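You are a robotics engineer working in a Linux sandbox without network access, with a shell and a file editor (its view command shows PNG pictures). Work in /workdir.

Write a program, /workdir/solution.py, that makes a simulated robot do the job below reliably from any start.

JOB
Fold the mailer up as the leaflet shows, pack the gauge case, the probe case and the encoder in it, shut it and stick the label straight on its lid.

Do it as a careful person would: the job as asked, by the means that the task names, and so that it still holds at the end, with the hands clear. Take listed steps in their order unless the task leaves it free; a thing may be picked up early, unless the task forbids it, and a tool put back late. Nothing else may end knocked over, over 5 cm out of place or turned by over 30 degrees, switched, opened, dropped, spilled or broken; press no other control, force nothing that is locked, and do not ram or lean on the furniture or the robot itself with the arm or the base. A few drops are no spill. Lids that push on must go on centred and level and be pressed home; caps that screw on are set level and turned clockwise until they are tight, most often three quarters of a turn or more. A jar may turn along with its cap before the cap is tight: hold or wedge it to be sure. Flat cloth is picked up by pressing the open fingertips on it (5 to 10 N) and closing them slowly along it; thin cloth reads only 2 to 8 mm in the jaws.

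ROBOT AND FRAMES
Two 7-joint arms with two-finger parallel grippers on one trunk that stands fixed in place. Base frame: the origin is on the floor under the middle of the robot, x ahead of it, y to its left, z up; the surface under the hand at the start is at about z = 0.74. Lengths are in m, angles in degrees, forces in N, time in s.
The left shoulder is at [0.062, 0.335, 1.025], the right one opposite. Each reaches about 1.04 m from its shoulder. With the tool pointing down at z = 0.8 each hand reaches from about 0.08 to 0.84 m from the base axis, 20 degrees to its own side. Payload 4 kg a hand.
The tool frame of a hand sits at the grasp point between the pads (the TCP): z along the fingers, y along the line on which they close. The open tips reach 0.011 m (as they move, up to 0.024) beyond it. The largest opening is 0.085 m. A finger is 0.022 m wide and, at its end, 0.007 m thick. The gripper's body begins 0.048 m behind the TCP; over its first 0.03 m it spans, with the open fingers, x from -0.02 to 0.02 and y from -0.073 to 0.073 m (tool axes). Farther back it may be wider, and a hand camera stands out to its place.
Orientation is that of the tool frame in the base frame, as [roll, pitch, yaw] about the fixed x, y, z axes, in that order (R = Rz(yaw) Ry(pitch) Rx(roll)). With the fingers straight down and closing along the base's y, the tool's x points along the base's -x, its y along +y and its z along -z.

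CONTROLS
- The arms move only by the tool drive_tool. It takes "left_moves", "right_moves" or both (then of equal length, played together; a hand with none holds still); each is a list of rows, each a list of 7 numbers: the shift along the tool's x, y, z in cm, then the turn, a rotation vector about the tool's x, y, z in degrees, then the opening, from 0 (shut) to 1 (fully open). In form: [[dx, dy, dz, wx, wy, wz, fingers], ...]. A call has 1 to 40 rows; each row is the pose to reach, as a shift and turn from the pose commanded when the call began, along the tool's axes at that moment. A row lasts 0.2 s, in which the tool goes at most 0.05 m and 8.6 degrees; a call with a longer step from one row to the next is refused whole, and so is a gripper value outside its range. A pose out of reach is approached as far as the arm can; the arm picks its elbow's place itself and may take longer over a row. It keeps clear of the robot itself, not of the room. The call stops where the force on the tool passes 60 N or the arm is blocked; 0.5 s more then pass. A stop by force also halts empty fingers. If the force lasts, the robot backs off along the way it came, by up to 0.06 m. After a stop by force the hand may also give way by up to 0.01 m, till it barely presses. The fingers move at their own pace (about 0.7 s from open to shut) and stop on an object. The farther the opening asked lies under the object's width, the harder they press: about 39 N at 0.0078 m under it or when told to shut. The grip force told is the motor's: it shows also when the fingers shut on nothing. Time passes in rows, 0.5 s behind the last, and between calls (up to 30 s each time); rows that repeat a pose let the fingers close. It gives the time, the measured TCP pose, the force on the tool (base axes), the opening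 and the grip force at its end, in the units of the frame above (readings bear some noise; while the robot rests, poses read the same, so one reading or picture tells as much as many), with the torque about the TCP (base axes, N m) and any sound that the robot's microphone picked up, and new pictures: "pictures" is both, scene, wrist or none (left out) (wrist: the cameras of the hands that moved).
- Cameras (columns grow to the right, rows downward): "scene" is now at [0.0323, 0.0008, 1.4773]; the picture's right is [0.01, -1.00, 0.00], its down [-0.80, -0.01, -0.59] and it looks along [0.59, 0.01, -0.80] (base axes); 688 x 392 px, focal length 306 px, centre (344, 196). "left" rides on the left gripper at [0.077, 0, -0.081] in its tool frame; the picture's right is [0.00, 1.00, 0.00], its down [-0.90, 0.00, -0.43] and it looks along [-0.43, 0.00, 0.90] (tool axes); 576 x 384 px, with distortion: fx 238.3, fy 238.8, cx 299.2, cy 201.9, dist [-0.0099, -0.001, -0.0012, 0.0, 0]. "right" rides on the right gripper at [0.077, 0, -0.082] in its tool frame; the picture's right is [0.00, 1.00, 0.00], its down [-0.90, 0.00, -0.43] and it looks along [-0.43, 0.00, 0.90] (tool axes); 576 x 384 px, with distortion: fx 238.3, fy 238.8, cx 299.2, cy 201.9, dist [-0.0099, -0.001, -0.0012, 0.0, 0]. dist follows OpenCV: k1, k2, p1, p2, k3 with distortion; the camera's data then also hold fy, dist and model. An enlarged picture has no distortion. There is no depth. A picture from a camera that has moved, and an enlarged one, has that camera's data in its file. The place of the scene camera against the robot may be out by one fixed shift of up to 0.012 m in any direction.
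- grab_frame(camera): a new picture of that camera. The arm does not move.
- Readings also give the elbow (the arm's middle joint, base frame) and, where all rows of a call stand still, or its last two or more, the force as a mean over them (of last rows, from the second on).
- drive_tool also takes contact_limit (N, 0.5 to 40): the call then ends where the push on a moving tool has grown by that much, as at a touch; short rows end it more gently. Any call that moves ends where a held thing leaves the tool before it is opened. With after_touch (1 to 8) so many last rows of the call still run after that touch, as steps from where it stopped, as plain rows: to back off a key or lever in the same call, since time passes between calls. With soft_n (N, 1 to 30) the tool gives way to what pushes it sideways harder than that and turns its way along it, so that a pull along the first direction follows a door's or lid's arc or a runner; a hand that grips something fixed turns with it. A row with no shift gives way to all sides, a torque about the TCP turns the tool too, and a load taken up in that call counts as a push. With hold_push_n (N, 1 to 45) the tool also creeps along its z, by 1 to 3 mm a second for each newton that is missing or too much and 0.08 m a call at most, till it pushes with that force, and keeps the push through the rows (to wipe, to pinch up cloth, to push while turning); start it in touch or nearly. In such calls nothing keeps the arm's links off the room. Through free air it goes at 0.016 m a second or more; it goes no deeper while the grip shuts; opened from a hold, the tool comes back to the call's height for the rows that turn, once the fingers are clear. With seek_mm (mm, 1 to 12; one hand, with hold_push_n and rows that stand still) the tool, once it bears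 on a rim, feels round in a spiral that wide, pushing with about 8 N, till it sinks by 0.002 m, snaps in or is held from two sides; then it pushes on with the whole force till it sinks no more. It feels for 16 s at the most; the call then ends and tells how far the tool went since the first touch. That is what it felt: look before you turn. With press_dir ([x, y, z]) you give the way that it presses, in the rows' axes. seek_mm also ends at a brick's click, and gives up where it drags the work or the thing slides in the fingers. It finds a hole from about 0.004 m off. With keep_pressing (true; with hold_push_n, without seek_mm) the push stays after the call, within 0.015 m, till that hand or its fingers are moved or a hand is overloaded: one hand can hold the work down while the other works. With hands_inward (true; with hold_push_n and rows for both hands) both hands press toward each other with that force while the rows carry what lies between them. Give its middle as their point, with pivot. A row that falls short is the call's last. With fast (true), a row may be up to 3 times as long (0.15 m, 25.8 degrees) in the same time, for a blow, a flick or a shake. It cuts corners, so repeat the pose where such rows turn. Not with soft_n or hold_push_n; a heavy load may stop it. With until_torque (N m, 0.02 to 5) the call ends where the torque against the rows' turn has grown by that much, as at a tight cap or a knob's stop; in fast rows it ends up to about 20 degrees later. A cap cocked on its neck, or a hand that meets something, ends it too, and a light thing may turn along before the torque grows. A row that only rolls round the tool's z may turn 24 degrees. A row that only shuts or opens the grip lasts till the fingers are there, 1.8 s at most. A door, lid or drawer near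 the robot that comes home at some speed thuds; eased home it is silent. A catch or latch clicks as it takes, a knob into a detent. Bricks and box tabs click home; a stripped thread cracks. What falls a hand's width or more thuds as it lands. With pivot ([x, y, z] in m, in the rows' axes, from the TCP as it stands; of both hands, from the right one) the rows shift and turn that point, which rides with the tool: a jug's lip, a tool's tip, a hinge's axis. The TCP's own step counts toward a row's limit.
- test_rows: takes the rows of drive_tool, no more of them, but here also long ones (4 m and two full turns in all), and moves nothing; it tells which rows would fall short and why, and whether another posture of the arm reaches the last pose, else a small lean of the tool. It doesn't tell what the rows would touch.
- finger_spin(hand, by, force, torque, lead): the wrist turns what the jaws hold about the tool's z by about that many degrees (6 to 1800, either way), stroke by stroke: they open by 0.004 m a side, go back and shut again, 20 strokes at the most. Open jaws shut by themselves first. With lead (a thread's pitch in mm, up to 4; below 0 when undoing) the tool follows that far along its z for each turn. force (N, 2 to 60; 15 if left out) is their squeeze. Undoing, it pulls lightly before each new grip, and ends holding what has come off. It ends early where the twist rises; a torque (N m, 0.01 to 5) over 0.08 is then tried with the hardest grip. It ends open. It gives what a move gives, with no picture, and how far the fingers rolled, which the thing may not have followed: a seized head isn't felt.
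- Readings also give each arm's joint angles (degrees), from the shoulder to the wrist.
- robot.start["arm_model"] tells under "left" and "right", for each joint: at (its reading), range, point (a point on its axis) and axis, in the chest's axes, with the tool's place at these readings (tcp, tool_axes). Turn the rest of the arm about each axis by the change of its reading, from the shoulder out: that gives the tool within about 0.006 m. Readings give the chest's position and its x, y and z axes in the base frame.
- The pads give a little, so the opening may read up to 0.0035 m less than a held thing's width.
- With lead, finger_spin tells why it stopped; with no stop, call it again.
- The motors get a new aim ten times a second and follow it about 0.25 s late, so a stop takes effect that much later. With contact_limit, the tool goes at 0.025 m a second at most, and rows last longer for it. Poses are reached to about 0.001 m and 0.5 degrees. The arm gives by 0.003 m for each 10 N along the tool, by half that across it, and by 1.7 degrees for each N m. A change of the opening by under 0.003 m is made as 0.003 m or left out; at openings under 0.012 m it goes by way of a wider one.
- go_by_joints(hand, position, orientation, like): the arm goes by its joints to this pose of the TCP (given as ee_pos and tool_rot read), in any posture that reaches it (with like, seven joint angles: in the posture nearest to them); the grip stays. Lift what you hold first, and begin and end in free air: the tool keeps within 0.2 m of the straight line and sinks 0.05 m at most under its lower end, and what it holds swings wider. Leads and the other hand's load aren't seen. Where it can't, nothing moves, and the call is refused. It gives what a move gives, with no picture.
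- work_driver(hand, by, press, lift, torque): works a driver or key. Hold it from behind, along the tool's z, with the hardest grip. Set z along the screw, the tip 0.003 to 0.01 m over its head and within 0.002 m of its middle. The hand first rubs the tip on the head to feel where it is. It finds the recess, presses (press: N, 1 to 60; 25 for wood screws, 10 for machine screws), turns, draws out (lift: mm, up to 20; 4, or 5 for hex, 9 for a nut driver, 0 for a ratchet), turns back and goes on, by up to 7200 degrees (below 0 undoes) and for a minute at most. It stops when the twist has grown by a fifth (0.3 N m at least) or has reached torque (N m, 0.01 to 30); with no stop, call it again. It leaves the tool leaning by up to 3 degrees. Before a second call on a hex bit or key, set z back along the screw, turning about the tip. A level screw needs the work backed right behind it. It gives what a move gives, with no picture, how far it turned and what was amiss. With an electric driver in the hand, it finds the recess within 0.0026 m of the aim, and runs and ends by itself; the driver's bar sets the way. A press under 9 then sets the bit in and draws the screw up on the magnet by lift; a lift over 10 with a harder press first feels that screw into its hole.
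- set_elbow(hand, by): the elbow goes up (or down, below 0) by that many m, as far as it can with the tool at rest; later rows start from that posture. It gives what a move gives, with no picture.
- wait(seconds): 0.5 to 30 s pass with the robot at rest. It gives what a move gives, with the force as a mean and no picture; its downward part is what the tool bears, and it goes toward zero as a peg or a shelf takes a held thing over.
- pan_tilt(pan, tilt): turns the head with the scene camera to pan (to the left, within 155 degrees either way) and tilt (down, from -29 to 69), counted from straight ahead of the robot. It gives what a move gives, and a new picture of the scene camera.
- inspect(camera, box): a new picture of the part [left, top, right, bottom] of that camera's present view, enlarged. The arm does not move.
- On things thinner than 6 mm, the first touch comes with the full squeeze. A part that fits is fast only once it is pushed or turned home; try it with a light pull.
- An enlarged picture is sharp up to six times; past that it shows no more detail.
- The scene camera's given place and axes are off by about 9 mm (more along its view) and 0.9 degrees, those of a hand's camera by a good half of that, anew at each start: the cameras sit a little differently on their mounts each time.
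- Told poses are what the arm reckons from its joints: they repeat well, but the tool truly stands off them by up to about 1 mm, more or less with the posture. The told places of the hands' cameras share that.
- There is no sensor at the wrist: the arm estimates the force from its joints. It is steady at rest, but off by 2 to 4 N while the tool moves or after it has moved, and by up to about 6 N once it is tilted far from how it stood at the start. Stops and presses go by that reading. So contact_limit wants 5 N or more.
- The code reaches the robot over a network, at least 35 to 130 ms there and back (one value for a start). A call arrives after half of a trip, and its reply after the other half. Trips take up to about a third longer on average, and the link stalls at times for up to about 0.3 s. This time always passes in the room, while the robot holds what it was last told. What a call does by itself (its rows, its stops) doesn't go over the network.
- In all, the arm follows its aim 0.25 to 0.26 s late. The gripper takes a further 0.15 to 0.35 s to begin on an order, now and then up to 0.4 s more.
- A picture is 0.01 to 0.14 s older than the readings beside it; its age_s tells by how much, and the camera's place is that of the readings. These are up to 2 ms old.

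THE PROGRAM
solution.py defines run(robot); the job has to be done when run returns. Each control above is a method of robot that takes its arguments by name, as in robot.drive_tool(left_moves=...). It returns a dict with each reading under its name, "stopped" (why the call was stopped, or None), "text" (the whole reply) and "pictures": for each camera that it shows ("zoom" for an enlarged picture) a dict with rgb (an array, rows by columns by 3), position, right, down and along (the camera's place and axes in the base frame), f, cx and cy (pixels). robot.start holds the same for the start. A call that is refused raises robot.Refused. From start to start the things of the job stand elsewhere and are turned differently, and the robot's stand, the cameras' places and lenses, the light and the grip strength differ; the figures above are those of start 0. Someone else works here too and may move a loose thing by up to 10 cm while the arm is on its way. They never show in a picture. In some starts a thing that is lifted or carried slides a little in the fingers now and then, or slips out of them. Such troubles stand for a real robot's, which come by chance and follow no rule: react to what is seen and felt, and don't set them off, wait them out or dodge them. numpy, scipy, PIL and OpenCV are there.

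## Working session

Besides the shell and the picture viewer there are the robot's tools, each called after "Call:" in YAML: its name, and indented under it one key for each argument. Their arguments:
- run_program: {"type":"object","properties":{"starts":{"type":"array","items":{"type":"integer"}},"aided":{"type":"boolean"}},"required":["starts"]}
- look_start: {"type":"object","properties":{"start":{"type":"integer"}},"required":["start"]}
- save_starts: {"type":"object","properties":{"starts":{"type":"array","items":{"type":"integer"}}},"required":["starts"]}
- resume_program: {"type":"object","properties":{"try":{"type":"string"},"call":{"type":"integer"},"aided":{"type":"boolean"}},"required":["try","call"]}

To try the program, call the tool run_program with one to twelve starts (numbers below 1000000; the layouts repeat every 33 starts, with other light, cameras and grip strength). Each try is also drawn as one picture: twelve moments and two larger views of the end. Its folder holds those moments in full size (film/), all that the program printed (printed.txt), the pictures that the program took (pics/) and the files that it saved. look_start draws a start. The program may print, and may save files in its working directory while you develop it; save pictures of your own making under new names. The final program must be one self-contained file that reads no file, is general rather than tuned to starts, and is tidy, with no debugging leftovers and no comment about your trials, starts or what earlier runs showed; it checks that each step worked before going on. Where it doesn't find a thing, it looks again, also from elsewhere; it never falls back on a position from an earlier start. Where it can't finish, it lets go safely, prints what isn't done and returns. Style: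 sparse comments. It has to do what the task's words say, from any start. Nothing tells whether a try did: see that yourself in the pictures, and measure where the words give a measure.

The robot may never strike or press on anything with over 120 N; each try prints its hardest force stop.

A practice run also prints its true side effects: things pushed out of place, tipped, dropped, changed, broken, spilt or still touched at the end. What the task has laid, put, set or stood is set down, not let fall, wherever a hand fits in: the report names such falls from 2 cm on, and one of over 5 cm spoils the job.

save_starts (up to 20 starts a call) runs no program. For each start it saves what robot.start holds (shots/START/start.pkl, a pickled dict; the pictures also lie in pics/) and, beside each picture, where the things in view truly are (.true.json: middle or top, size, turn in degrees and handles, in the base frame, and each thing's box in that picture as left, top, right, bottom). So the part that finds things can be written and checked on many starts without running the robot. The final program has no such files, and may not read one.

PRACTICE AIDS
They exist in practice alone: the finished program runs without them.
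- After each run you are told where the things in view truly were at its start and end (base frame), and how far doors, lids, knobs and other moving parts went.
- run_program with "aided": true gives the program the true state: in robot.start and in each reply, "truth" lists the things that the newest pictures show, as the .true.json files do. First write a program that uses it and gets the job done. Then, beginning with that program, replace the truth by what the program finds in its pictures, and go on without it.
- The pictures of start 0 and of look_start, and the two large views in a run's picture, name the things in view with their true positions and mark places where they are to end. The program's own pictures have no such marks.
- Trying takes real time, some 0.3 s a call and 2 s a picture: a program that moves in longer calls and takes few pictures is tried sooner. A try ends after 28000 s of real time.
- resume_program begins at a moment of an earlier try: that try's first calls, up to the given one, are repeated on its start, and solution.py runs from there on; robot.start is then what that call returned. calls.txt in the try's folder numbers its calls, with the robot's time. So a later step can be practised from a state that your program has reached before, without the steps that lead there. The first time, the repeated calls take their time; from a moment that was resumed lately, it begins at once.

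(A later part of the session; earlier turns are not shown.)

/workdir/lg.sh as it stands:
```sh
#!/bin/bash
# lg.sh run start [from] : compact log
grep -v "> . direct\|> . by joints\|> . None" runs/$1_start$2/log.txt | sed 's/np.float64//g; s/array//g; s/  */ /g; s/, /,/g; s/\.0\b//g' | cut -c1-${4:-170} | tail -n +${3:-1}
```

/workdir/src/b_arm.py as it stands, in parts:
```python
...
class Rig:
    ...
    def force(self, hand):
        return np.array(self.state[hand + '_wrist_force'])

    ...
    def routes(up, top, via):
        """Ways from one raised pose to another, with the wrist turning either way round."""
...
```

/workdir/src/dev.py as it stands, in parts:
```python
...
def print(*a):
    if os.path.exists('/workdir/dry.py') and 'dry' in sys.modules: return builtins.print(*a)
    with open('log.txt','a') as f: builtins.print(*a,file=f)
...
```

View /tmp/m.png

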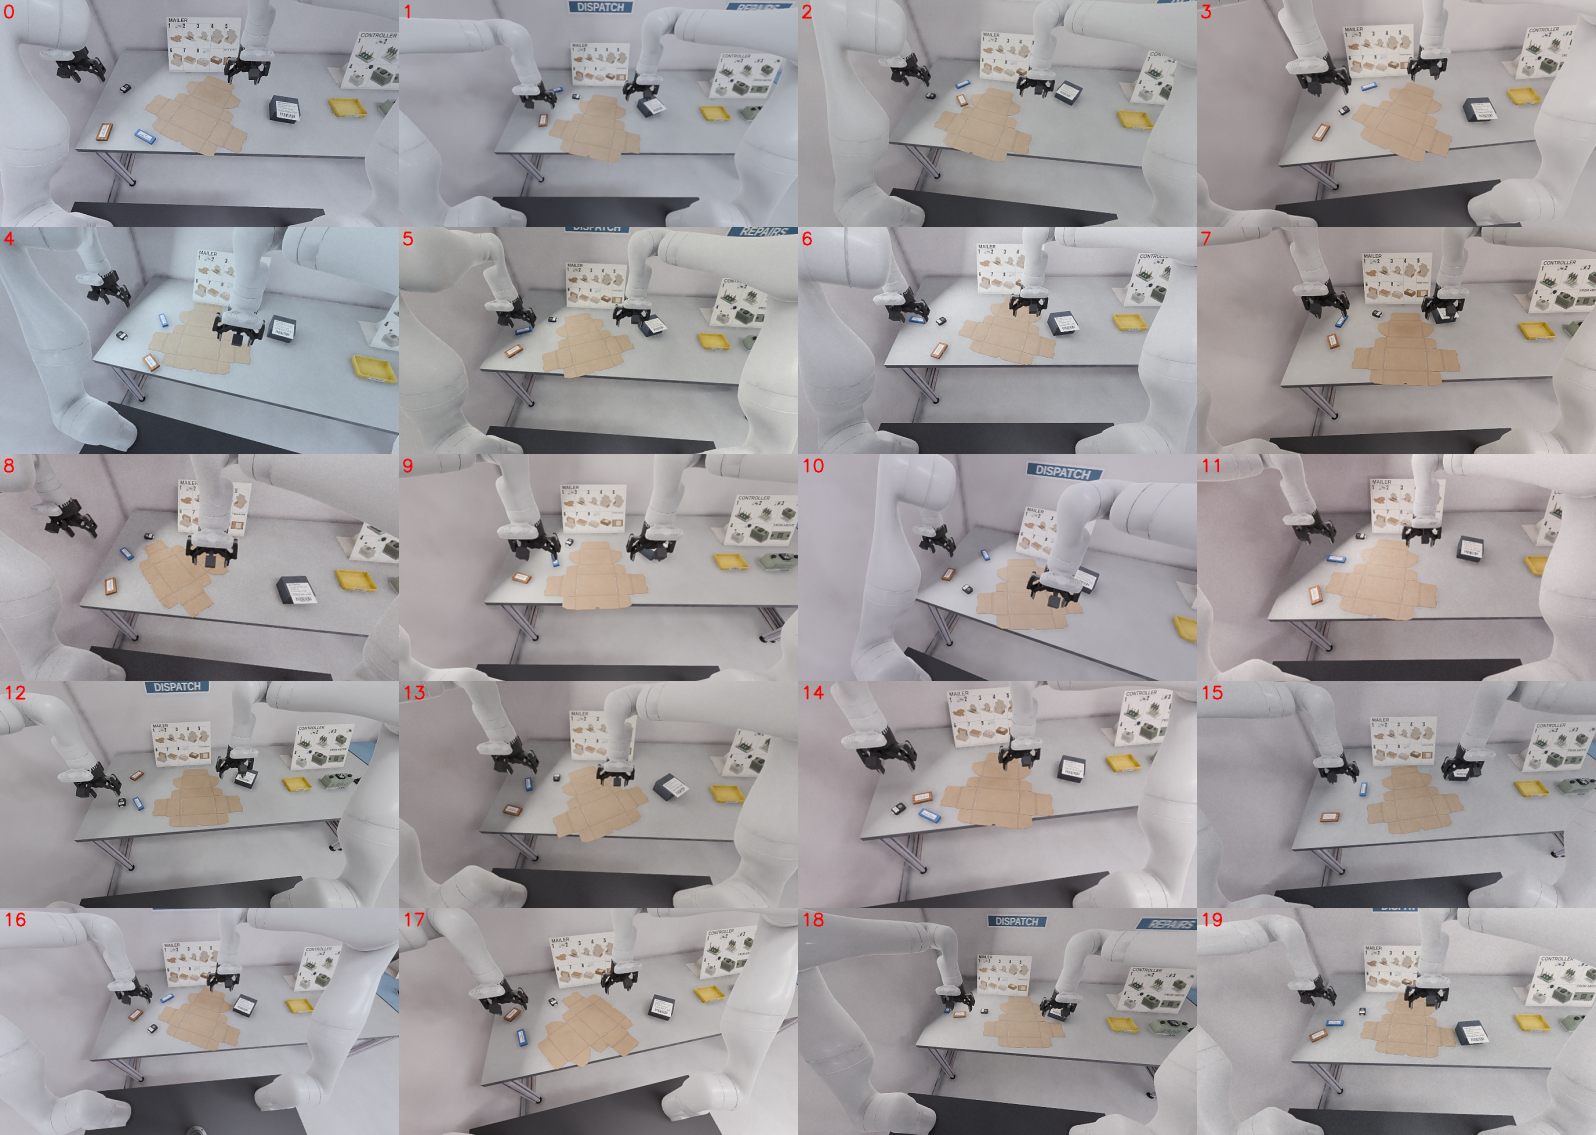

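```bash
cd /workdir; ./lg.sh 061 17 1 150 | grep -A30 "^ fold_back_wall"; echo; ./lg.sh 061 13 1 150 | grep -A80 "^ nudge_walls"; ./lg.sh 061 13 1 150 | grep "ready\|over\|pressed\|> b"
```

```text
 fold_back_wall t337 [0.426,0.035] -91 bw=82 fw=36 lbe=-39 lid=-29 rbe=-39
 hold t342 R[3,-3,30] [0.427,0.035] -91 bw=82 fw=36 lbe=-39 lid=-29 rbe=-38
 over t360 L[-6,3,23] R[3,-3,30] [0.427,0.035] -91 bw=82 fw=149 lbe=-39 lfe=-31 lid=-29 rbe=-38 rfe=-31
 pressed t360 L[-6,3,23] R[3,-3,30] [0.427,0.035] -91 bw=82 fw=150 lbe=-39 lfe=-33 lid=-29 rbe=-38 rfe=-33
 fold_front_wall t363 R[2,-3,30] [0.427,0.035] -91 bw=82 fw=76 lfe=-19 lid=-29 rbe=-38 rfe=-19
 swept t391 R[3,-3,30] [0.427,0.035] -91 bw=82 fw=76 lfe=167 lid=-29 rbe=-38 rfe=-19
 fold_ear t393 R[2,-4,31] [0.427,0.035] -91 bw=82 fw=76 lid=-29 rbe=-38 rfe=-19
 swept t402 R[2,-3,30] [0.427,0.035] -91 bw=82 fw=76 lbe=169 lid=-30 rbe=-38
 fold_ear t404 R[3,-3,30] [0.427,0.035] -91 bw=82 fw=76 rbe=-38 rfe=-19
 hold t415 L[-1,-1,30] [0.426,0.035] -91 bw=82 fw=76 lid=-30 rbe=-39 rfe=-19
 swept t422 L[-1,-1,31] [0.426,0.035] -91 bw=82 fw=71 rbe=-39 rfe=167
 fold_ear t425 L[-1,-1,31] [0.426,0.035] -91 bw=82 fw=70
 swept t445 L[0,-1,31] [0.426,0.035] -91 bw=69 fw=70 rbe=165
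 fold_ear t447 L[-1,-1,31] [0.426,0.035] -91 bw=68 fw=70
 lid pushed t460 L[0,-1,30] [0.427,0.035] -91 fw=77 lid=13
 nudge_walls t464 L[0,-1,31] [0.427,0.035] -91 bw=87 fw=77
 pried t486 L[-1,1,31] [0.427,0.037] -91 bw=87 fw=77 riw=59 row=6 rwt=12
 pry_side t487 L[-2,2,32] [0.427,0.037] -91 bw=87 fw=77 riw=27
 up t515 L[-1,1,31] R[1,-2,4] [0.427,0.037] -91 bw=86 fw=77 rbe=102 rfe=94 riw=63 rwt=34
 > r stopped in row 7 (right hand): the force on the tool changed by as much as was asked; the commanded pose now lies on the row's line,as far along 

 nudge_walls t326 L[-2,-2,28] [0.435,0.035] -88 lid=-2
 pried t345 L[-2,0,28] [0.435,0.037] -88 riw=58 row=6 rwt=13
 pry_side t346 L[-2,-1,28] [0.435,0.037] -88 lid=-2 riw=26
 up t375 L[-2,-1,28] R[-1,1,7] [0.435,0.036] -88 bw=87 riw=81 rwt=20
 > r stopped in row 12 (right hand): the held thing left the tool; the commanded pose is now the measured one [1,-1,-0]
 over t381 L[-3,0,28] [0.434,0.033] -89 bw=87 riw=122 rwt=52
0 [104.7,1.2,8.7] 16 [-2,-2,8] [90.2,56.6,118]
pinched [108.4,1.3,8.5] 9.1 [-1,-7,8] [90.3,59.2,120.4]
26 [108.4,1.3,8.3] 9.1 [-1,-8,27] [90.3,60.3,119.3]
35 [108.3,1.4,8] 9.1 [-0,-8,33] [90.3,61,118.7]
 > s click,click 
44 [108.4,1.5,5.7] 9.5 [1,-8,42] [89.7,80.2,100.1]
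 roll_side t395 L[-3,0,27] [0.434,0.033] -89 riw=100 rwt=79
 hold t421 R[-4,-1,28] [0.434,0.033] -89 lid=-3 riw=100 rwt=79
 pried t430 R[-2,-2,28] [0.435,0.031] -89 liw=60 low=6 lwt=11 riw=100 rwt=79
 pry_side t432 R[-2,-2,28] [0.435,0.031] -89 liw=29 lid=-3 riw=100 rwt=79
 up t457 R[-2,-2,27] [0.435,0.031] -89 liw=68 lwt=30 riw=100
 > l stopped in row 11 (left hand): the held thing left the tool; the commanded pose is now the measured one [-0,-1,7]
 over t463 L[-1,0,5] R[-3,0,29] [0.434,0.032] -89 liw=124 lwt=51 riw=100
 > l stopped in row 2 (left hand): the held thing left the tool; the commanded pose is now the measured one [1,-1,4]
0 [-104.1,1.7,9] 13.700000000000001 [1,-2,-1] [90.3,53.2,122.5]
pinched [-106.4,1.7,8.9] 9.1 [1,1,-1] [90.4,58.6,121]
26 [-106.4,1.7,8.7] 9.1 [-2,3,24] [90.3,60,119.6]
35 [-106.1,1.8,7.6] 9.1 [-2,3,36] [90.2,64.5,115.3]
 > s click,click 
44 [-106.4,1.9,5.7] 9.1 [-0,2,44] [89.7,81,99.3]
 roll_side t479 R[-3,-1,29] [0.434,0.032] -89 liw=99 lwt=81 riw=100 rwt=79
 tray t479 R[-3,-1,29] [0.434,0.032] -89 liw=99 lwt=81 riw=100 rwt=79
 pinched 2.7 t491 R[-3,-1,29] [0.434,0.032] -89 liw=99 lwt=81 riw=101 rwt=79
 bent 2.7 t494 L[-1,4,1] R[-3,0,29] [0.434,0.032] -89 liw=99 lwt=81 lid=-2 riw=101 rwt=79
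 bend_wing t498 R[-3,-1,29] [0.434,0.032] -89 liw=99 llw=52 lid=-2 riw=101 rwt=79
 pinch 7.6 t522 L[-3,-1,-2] R[-3,0,29] [0.434,0.032] -89 llw=172 lwt=80 riw=101 rwt=79
 crease_wing t524 R[-3,0,29] [0.435,0.032] -89 liw=99 llw=91 lid=-4 riw=101 rwt=78
 hold t541 L[0,1,28] [0.434,-0.096] 17 liw=99 llw=91 lwt=80 lid=-6 riw=101 rwt=78
 pinched 2.7 t549 L[0,1,28] [0.435,-0.094] 17 liw=99 llw=91 riw=101 rwt=78
 bent 3 t553 L[0,1,28] R[-2,0,4] [0.408,-0.065] -2 liw=99 lwt=80 riw=101 rlw=86 rwt=78
 bend_wing t556 L[0,1,28] [0.408,-0.065] -2 liw=99 llw=91 lwt=80 lid=-2 riw=101 rlw=40 rwt=78
 > b (([ 0.475,-0.005]),(-63.6),([0.426,0.035])) 
 > b (([ 0.475,-0.005]),(-63.6),([0.426,0.035])) 
 > b (([0.436,0.03 ]),(-84.1),([0.426,0.035])) 
 > b (([0.429,0.035]),(-88.3),([0.426,0.035])) 
 ready t69 [0.429,0.035] -88 
 pressed t178 L[3,0,40] R[-3,-3,27] [0.434,0.037] -88 bw=162 fw=39 lbe=-79 lid=-71 rbe=-79
 over t211 L[-10,0,19] R[0,-1,28] [0.434,0.037] -88 bw=82 fw=150 lbe=-39 lfe=-34 lid=-31 rbe=-39 rfe=-34
 pressed t214 L[3,-4,20] R[0,-1,29] [0.434,0.037] -88 bw=82 fw=161 lbe=-39 lfe=-77 lid=-31 rbe=-39 rfe=-77
 over t381 L[-3,0,28] [0.434,0.033] -89 bw=87 riw=122 rwt=52
 over t463 L[-1,0,5] R[-3,0,29] [0.434,0.032] -89 liw=124 lwt=51 riw=100
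```

```bash
cd /workdir; grep -A12 "bend_wing t498" runs/061_start13/log.txt | cut -c1-150; awk '$0 ~ /t? ?5(2[0-9]|3[0-9]|4[01])\./' runs/061_start13/calls.txt | cut -c1-200 | head -20; ls runs/061_start13/film; head -3 runs/061_start13/calls.txt | cut -c1-300
```

```text
  bend_wing t498 R[-3,-1,29] [0.434, 0.032] -89.0  liw=99 llw=52 lid=-2 riw=101 rwt=79
   > l by joints 0.0 0.0 
  pinch 7.6 t522 L[-3,-1,-2] R[-3,0,29] [0.434, 0.032] -89.0  llw=172 lwt=80 riw=101 rwt=79
  crease_wing t524 R[-3,0,29] [0.435, 0.032] -89.0  liw=99 llw=91 lid=-4 riw=101 rwt=78
   > l direct 0.1 
  hold t541 L[0,1,28] [0.434, -0.096] 17.0  liw=99 llw=91 lwt=80 lid=-6 riw=101 rwt=78
   > r direct 0.2 
  pinched 2.7 t549 L[0,1,28] [0.435, -0.094] 17.0  liw=99 llw=91 riw=101 rwt=78
  bent 3.0 t553 L[0,1,28] R[-2,0,4] [0.408, -0.065] -2.0  liw=99 lwt=80 riw=101 rlw=86 rwt=78
  bend_wing t556 L[0,1,28] [0.408, -0.065] -2.0  liw=99 llw=91 lwt=80 lid=-2 riw=101 rlw=40 rwt=78
282 521.6 s drive_tool
283 521.7 s grab_frame
284 524.1 s drive_tool
285 524.2 s grab_frame
286 524.3 s inspect
287 525.3 s drive_tool
288 526.9 s drive_tool
289 536.9 s drive_tool
290 538.6 s drive_tool
291 539.8 s drive_tool
292 540.9 s drive_tool
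293 541.0 s grab_frame
294 541.0 s inspect
00_0s.png
01_70s.png
02_145s.png
03_274s.png
04_345s.png
05_387s.png
06_430s.png
07_471s.png
08_479s.png
09_498s.png
10_541s.png
11_557s.png
1 1.2 s pan_tilt
2 4.1 s set_elbow
3 5.7 s drive_tool
```

```bash
cd /workdir
python3 - <<'E'
import pickle,glob,numpy as np
for r in ('054_start4','060_start6'):
  for f in sorted(glob.glob(f'runs/{r}/d*.pkl')):
    d=pickle.load(open(f,'rb')); z=d['zoom']; 
    if r[2]=='4': print(f[-8:],d['tag'],d['cam'],z['rgb'].shape,round(z['f']),round(z['cx']),round(z['cy']),np.round(z['position'],3),np.round(z['along'],2),[k for k in z if k not in('rgb','position','right','down','along','f','cx','cy')])
    else: print(f[-7:-4],d['tag'],end='; ')
E
cat /tmp/tpl.py | head -70; du -sh runs; df -h /workdir | tail -1
```

```text
d000.pkl blank scene (392, 688, 3) 840 502 136 [ 0.037 -0.     1.483] [ 0.64 -0.   -0.77] ['age_s']
d001.pkl items scene (392, 688, 3) 805 680 147 [ 0.037 -0.     1.483] [ 0.64 -0.   -0.77] ['age_s']
d002.pkl label scene (392, 688, 3) 1931 -175 294 [ 0.037 -0.     1.483] [ 0.64 -0.   -0.77] ['age_s']
d003.pkl wrist left (384, 576, 3) 287 340 247 [0.464 0.209 1.099] [ 0.43  0.   -0.9 ] ['age_s']
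d004.pkl wrist left (384, 576, 3) 289 279 248 [0.6   0.297 1.1  ] [ 0.   -0.43 -0.9 ] ['age_s']
d005.pkl wrist right (384, 576, 3) 288 225 239 [0.44  0.087 1.101] [ 0.43  0.   -0.9 ] ['age_s']
000 all; 001 all; 002 all; 003 all; 004 all; 005 all; 006 hold; 007 pry_front_wall; 008 crack_back_crease; 009 hold; 010 fold_back_wall; 011 hold; 012 fold_front_wall; 013 fold_ear; 014 fold_ear; 015 hold; 016 fold_ear; 017 fold_ear; 018 nudge_walls; 019 pry_side; 020 roll_side; 021 hold; 022 pry_side; 023 roll_side; 024 bend_wing; 025 crease_wing; 026 hold; 027 bend_wing; 028 crease_wing; 029 bend_tuck; 030 crease_tuck; 031 run; 032 all; 033 all; 034 all; 035 run; 036 run; 037 all; 038 run; import pickle,numpy as np,cv2,sys
sys.path.insert(0,'/workdir')
from dry import S
from scipy.optimize import least_squares
from scipy.spatial.transform import Rotation
half=[(12,-141.4),(104.9,-141.4),(142,-136),(165,-122),(165,-68),(183,-65),(190,-63),(262,-63),(262,63),(190,63),(183,65),(165,68),(165,122),(142,136),(104.9,141.4),(97,143),(120,152),(140,170),(155,198),(160,220),(160,250),(97,268),(97,320),(80,339),(0,339)]
poly=np.array(half+[(-x,y) for x,y in half[::-1]],float)
def samples(poly,step=6):
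    P=[];N=[]
    for a,b in zip(poly,np.roll(poly,-1,0)):
        L=np.linalg.norm(b-a)
        if L<14: continue
        t=(b-a)/L
        for s in np.arange(5,L-4,step): P.append(a+t*s); N.append((t[1],-t[0]))
    return np.c_[P,np.full(len(P),3.)],np.c_[N,np.zeros(len(N))]
def proj(pic,P,c):
    R=np.column_stack([pic['right'],pic['down'],pic['along']]); q=((P-pic['position'])@R-c[:3]/1000)@Rotation.from_rotvec(c[3:],degrees=True).as_matrix()
    return q[...,:2]/q[...,2:]*pic['f']+(pic['cx'],pic['cy'])
acc=0;cnt=0
for n,k in ((4,3),(4,4),(4,5),(8,3),(8,4),(8,5),(4,0),(8,0)):
    d=pickle.load(open(f'/workdir/runs/054_start{n}/d{k:03d}.pkl','rb')); pic=d['zoom']; B=S.box_from_truth({'truth':list(pickle.load(open(f'/workdir/runs/054_start{n}/d000.pkl','rb'))['truth'].values())})
    rgb=pic['rgb'].astype('f4'); ratio=rgb[...,0]/(rgb[...,2]+1); kk=np.percentile(ratio[rgb.mean(2)>80],20); C=rgb[...,0]-kk*rgb[...,2]
    P,N=samples(poly); c=np.zeros(6)
    for rng in (25,14,8,4,3):
        uv=proj(pic,B.point(P),c); n2=proj(pic,B.point(P+N),c)-uv; t2=proj(pic,B.point(P+np.cross(N,(0,0,1))),c)-uv; t2/=np.linalg.norm(t2,axis=1)[:,None]; nn=np.c_[t2[:,1],-t2[:,0]]; nn*=np.sign((nn*n2).sum(1))[:,None]
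        s=np.arange(-rng-2,rng+2.1,.25); g=(uv[:,None]+nn[:,None]*s[None,:,None]).astype('f4')
        pr=cv2.remap(cv2.GaussianBlur(C,(0,0),.8),g[...,0],g[...,1],cv2.INTER_LINEAR,borderValue=np.nan); dr=pr[:,:-12]-pr[:,12:]; ok=np.isfinite(dr).all(1); dr=np.nan_to_num(dr); j=dr.argmax(1); ok&=dr.max(1)>15
        e=uv+nn*s[j+6][:,None]
        f=least_squares(lambda c:((proj(pic,B.point(P),c)-e)*nn).sum(1)[ok],c,loss='cauchy',f_scale=rng/6); c=f.x
    print(n,k,np.round(c,2),ok.sum(),np.median(np.abs(f.fun)).round(2))
    xs=np.arange(-280,280,1/3)+1/6; ys=np.arange(355,-155,-1/3)-1/6
    G=np.stack(np.broadcast_arrays(xs[None],ys[:,None],3.),-1); uv=proj(pic,B.point(G),c).astype('f4')
    im=cv2.remap(np.dstack([rgb,C]),uv[...,0],uv[...,1],cv2.INTER_CUBIC,borderValue=(np.nan,)*4)
    w=np.isfinite(im[...,:1])&(im[...,:3].mean(2,keepdims=True)>45)
    if d['cam']!='scene':
        w&=uv[...,1:]<300; im=np.nan_to_num(im)*w; acc=acc+im+im[:,::-1]; cnt=cnt+w.astype('f4')+w[:,::-1]
M=acc/np.maximum(cnt,1); np.save('/tmp/M.npy',M)
h=M[:,840:]; out=np.nan_to_num(h[...,:3]).clip(0,255).astype('u1').copy()
m=(np.nan_to_num(cv2.GaussianBlur(M[...,3],(0,0),1.5))>np.nanmedian(M[900:1100,700:1000,3])*.5).astype('u1')
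cs,_=cv2.findContours(m,cv2.RETR_CCOMP,cv2.CHAIN_APPROX_NONE)
for c in sorted(cs,key=len)[::-1][:5]:
    a=cv2.approxPolyDP(c,1.6,True)[:,0]; q=np.c_[xs[a[:,0]],ys[a[:,1]]]; print([tuple(np.round(p,1).tolist()) for p in q if p[0]>=-1])
cv2.imwrite('/workdir/pics/tpl.png',np.rot90(out)[...,::-1])
1.3G	runs
/dev/vda        252G  2.7G   79G   4% /
```

```bash
cd /workdir; cat > /tmp/col.py <<'E'
import pickle,json,numpy as np,cv2,glob
crops=[]
for n in range(20):
    s=pickle.load(open(f'/workdir/shots/{n}/start.pkl','rb')); pic=s['pictures']['scene']; rgb=pic['rgb'].astype('f4')
    T=json.load(open(glob.glob(f'/workdir/shots/{n}/pics/*scene*.true.json')[0])); T={t['name']:t for t in (T if isinstance(T,list) else T.get('things',[]))}
    if n==0: print(list(T)[:8],T['encoder'])
    g=np.median((rgb/rgb.mean(2,keepdims=True).clip(1))[rgb.mean(2)>90],0); w=rgb/g; lev=np.median(w)
    out=f'{n} gain {np.round(g,2)} lev {lev:.0f}'
    for k in('mailer lid','gauge case','probe case','encoder','label feeder'):
        if k not in T: continue
        b=T[k].get('box') or T[k].get('bbox'); c=w[int(b[1]):int(b[3])+1,int(b[0]):int(b[2])+1].reshape(-1,3)
        key={'mailer lid':c[:,0]-c[:,2],'gauge case':c[:,0]-c[:,2],'probe case':c[:,2]-c[:,0]}.get(k,-c.sum(1)); c=c[key>=np.percentile(key,80)].mean(0)/lev
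        out+=f' {k[:5]} {np.round(c*100).astype(int)}'
    print(out)
E
python3 /tmp/col.py; python3 - <<'E'
import pickle,cv2,numpy as np
ims=[]
for r,k in (('060_start6',0),('060_start6',8),('060_start6',10),('060_start6',13),('060_start6',19),('060_start6',22),('060_start6',25),('060_start6',29),('060_start6',32)):
    d=pickle.load(open(f'/workdir/runs/{r}/d{k:03d}.pkl','rb')); im=d['zoom']['rgb'].copy(); cv2.putText(im,f"{k} {d['tag']} f{d['zoom']['f']:.0f}",(5,25),0,.7,(255,0,0),2); ims.append(cv2.resize(im,None,fx=.75,fy=.75,interpolation=cv2.INTER_AREA))
cv2.imwrite('/tmp/m.png',np.vstack([np.hstack(ims[i*3:i*3+3]) for i in range(3)])[...,::-1])
E
```

```text
['mailer', 'gauge case', 'mailer inside', 'probe case', 'encoder', 'label', 'mailer right back ear', 'mailer right wall top'] {'name': 'encoder', 'centre': [0.748, 0.432, 0.748], 'size': [0.06, 0.04, 0.017], 'yaw': 147.0, 'tilt': 0, 'foot_top_z': [0.74, 0.757], 'box': [206, 145, 227, 161]}
0 gain [0.97 0.99 1.04] lev 164 gauge [101  77  59] probe [ 58  79 104] encod [12 12 16]
1 gain [0.97 0.99 1.04] lev 163 gauge [82 62 47] probe [35 49 68] encod [31 31 33]
2 gain [1. 1. 1.] lev 164 gauge [92 72 58] probe [42 61 83] encod [16 15 17]
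3 gain [1.03 0.99 0.98] lev 162 maile [107  96  82] gauge [95 74 58] probe [54 72 95] encod [30 29 30]
4 gain [0.94 1.   1.06] lev 170 gauge [105  84  67] probe [ 66  82 102] encod [33 34 36]
5 gain [1.01 1.   0.99] lev 163 gauge [89 68 53] probe [22 38 59] encod [22 23 24]
6 gain [0.99 0.99 1.02] lev 171 gauge [101  80  64] probe [35 55 79] encod [30 29 31]
7 gain [1.04 0.99 0.97] lev 156 gauge [85 62 43] probe [41 61 83] encod [19 17 16]
8 gain [1.01 0.99 1.  ] lev 163 gauge [98 73 53] probe [39 54 76] encod [19 17 18]
9 gain [1.02 0.99 0.99] lev 169 gauge [96 73 56] probe [ 61  78 100] encod [43 41 42]
10 gain [1.   0.98 1.02] lev 171 gauge [70 50 36] probe [46 62 83] encod [35 34 36]
11 gain [1.04 0.98 0.99] lev 165 gauge [110  87  69] probe [52 72 97] encod [35 33 33]
12 gain [1.   0.99 1.  ] lev 162 gauge [66 48 35] probe [40 59 83] encod [11 10 11]
13 gain [1.02 0.99 0.98] lev 151 gauge [67 48 35] probe [29 45 66] encod [33 32 32]
14 gain [1.02 0.98 1.  ] lev 170 maile [102  89  74] gauge [92 68 50] probe [53 74 99] encod [30 28 30]Traceback (most recent call last):
  File "/tmp/col.py", line 11, in <module>
    b=T[k].get('box') or T[k].get('bbox'); c=w[int(b[1]):int(b[3])+1,int(b[0]):int(b[2])+1].reshape(-1,3)
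                                                   ~^^^
TypeError: 'NoneType' object is not subscriptable
```

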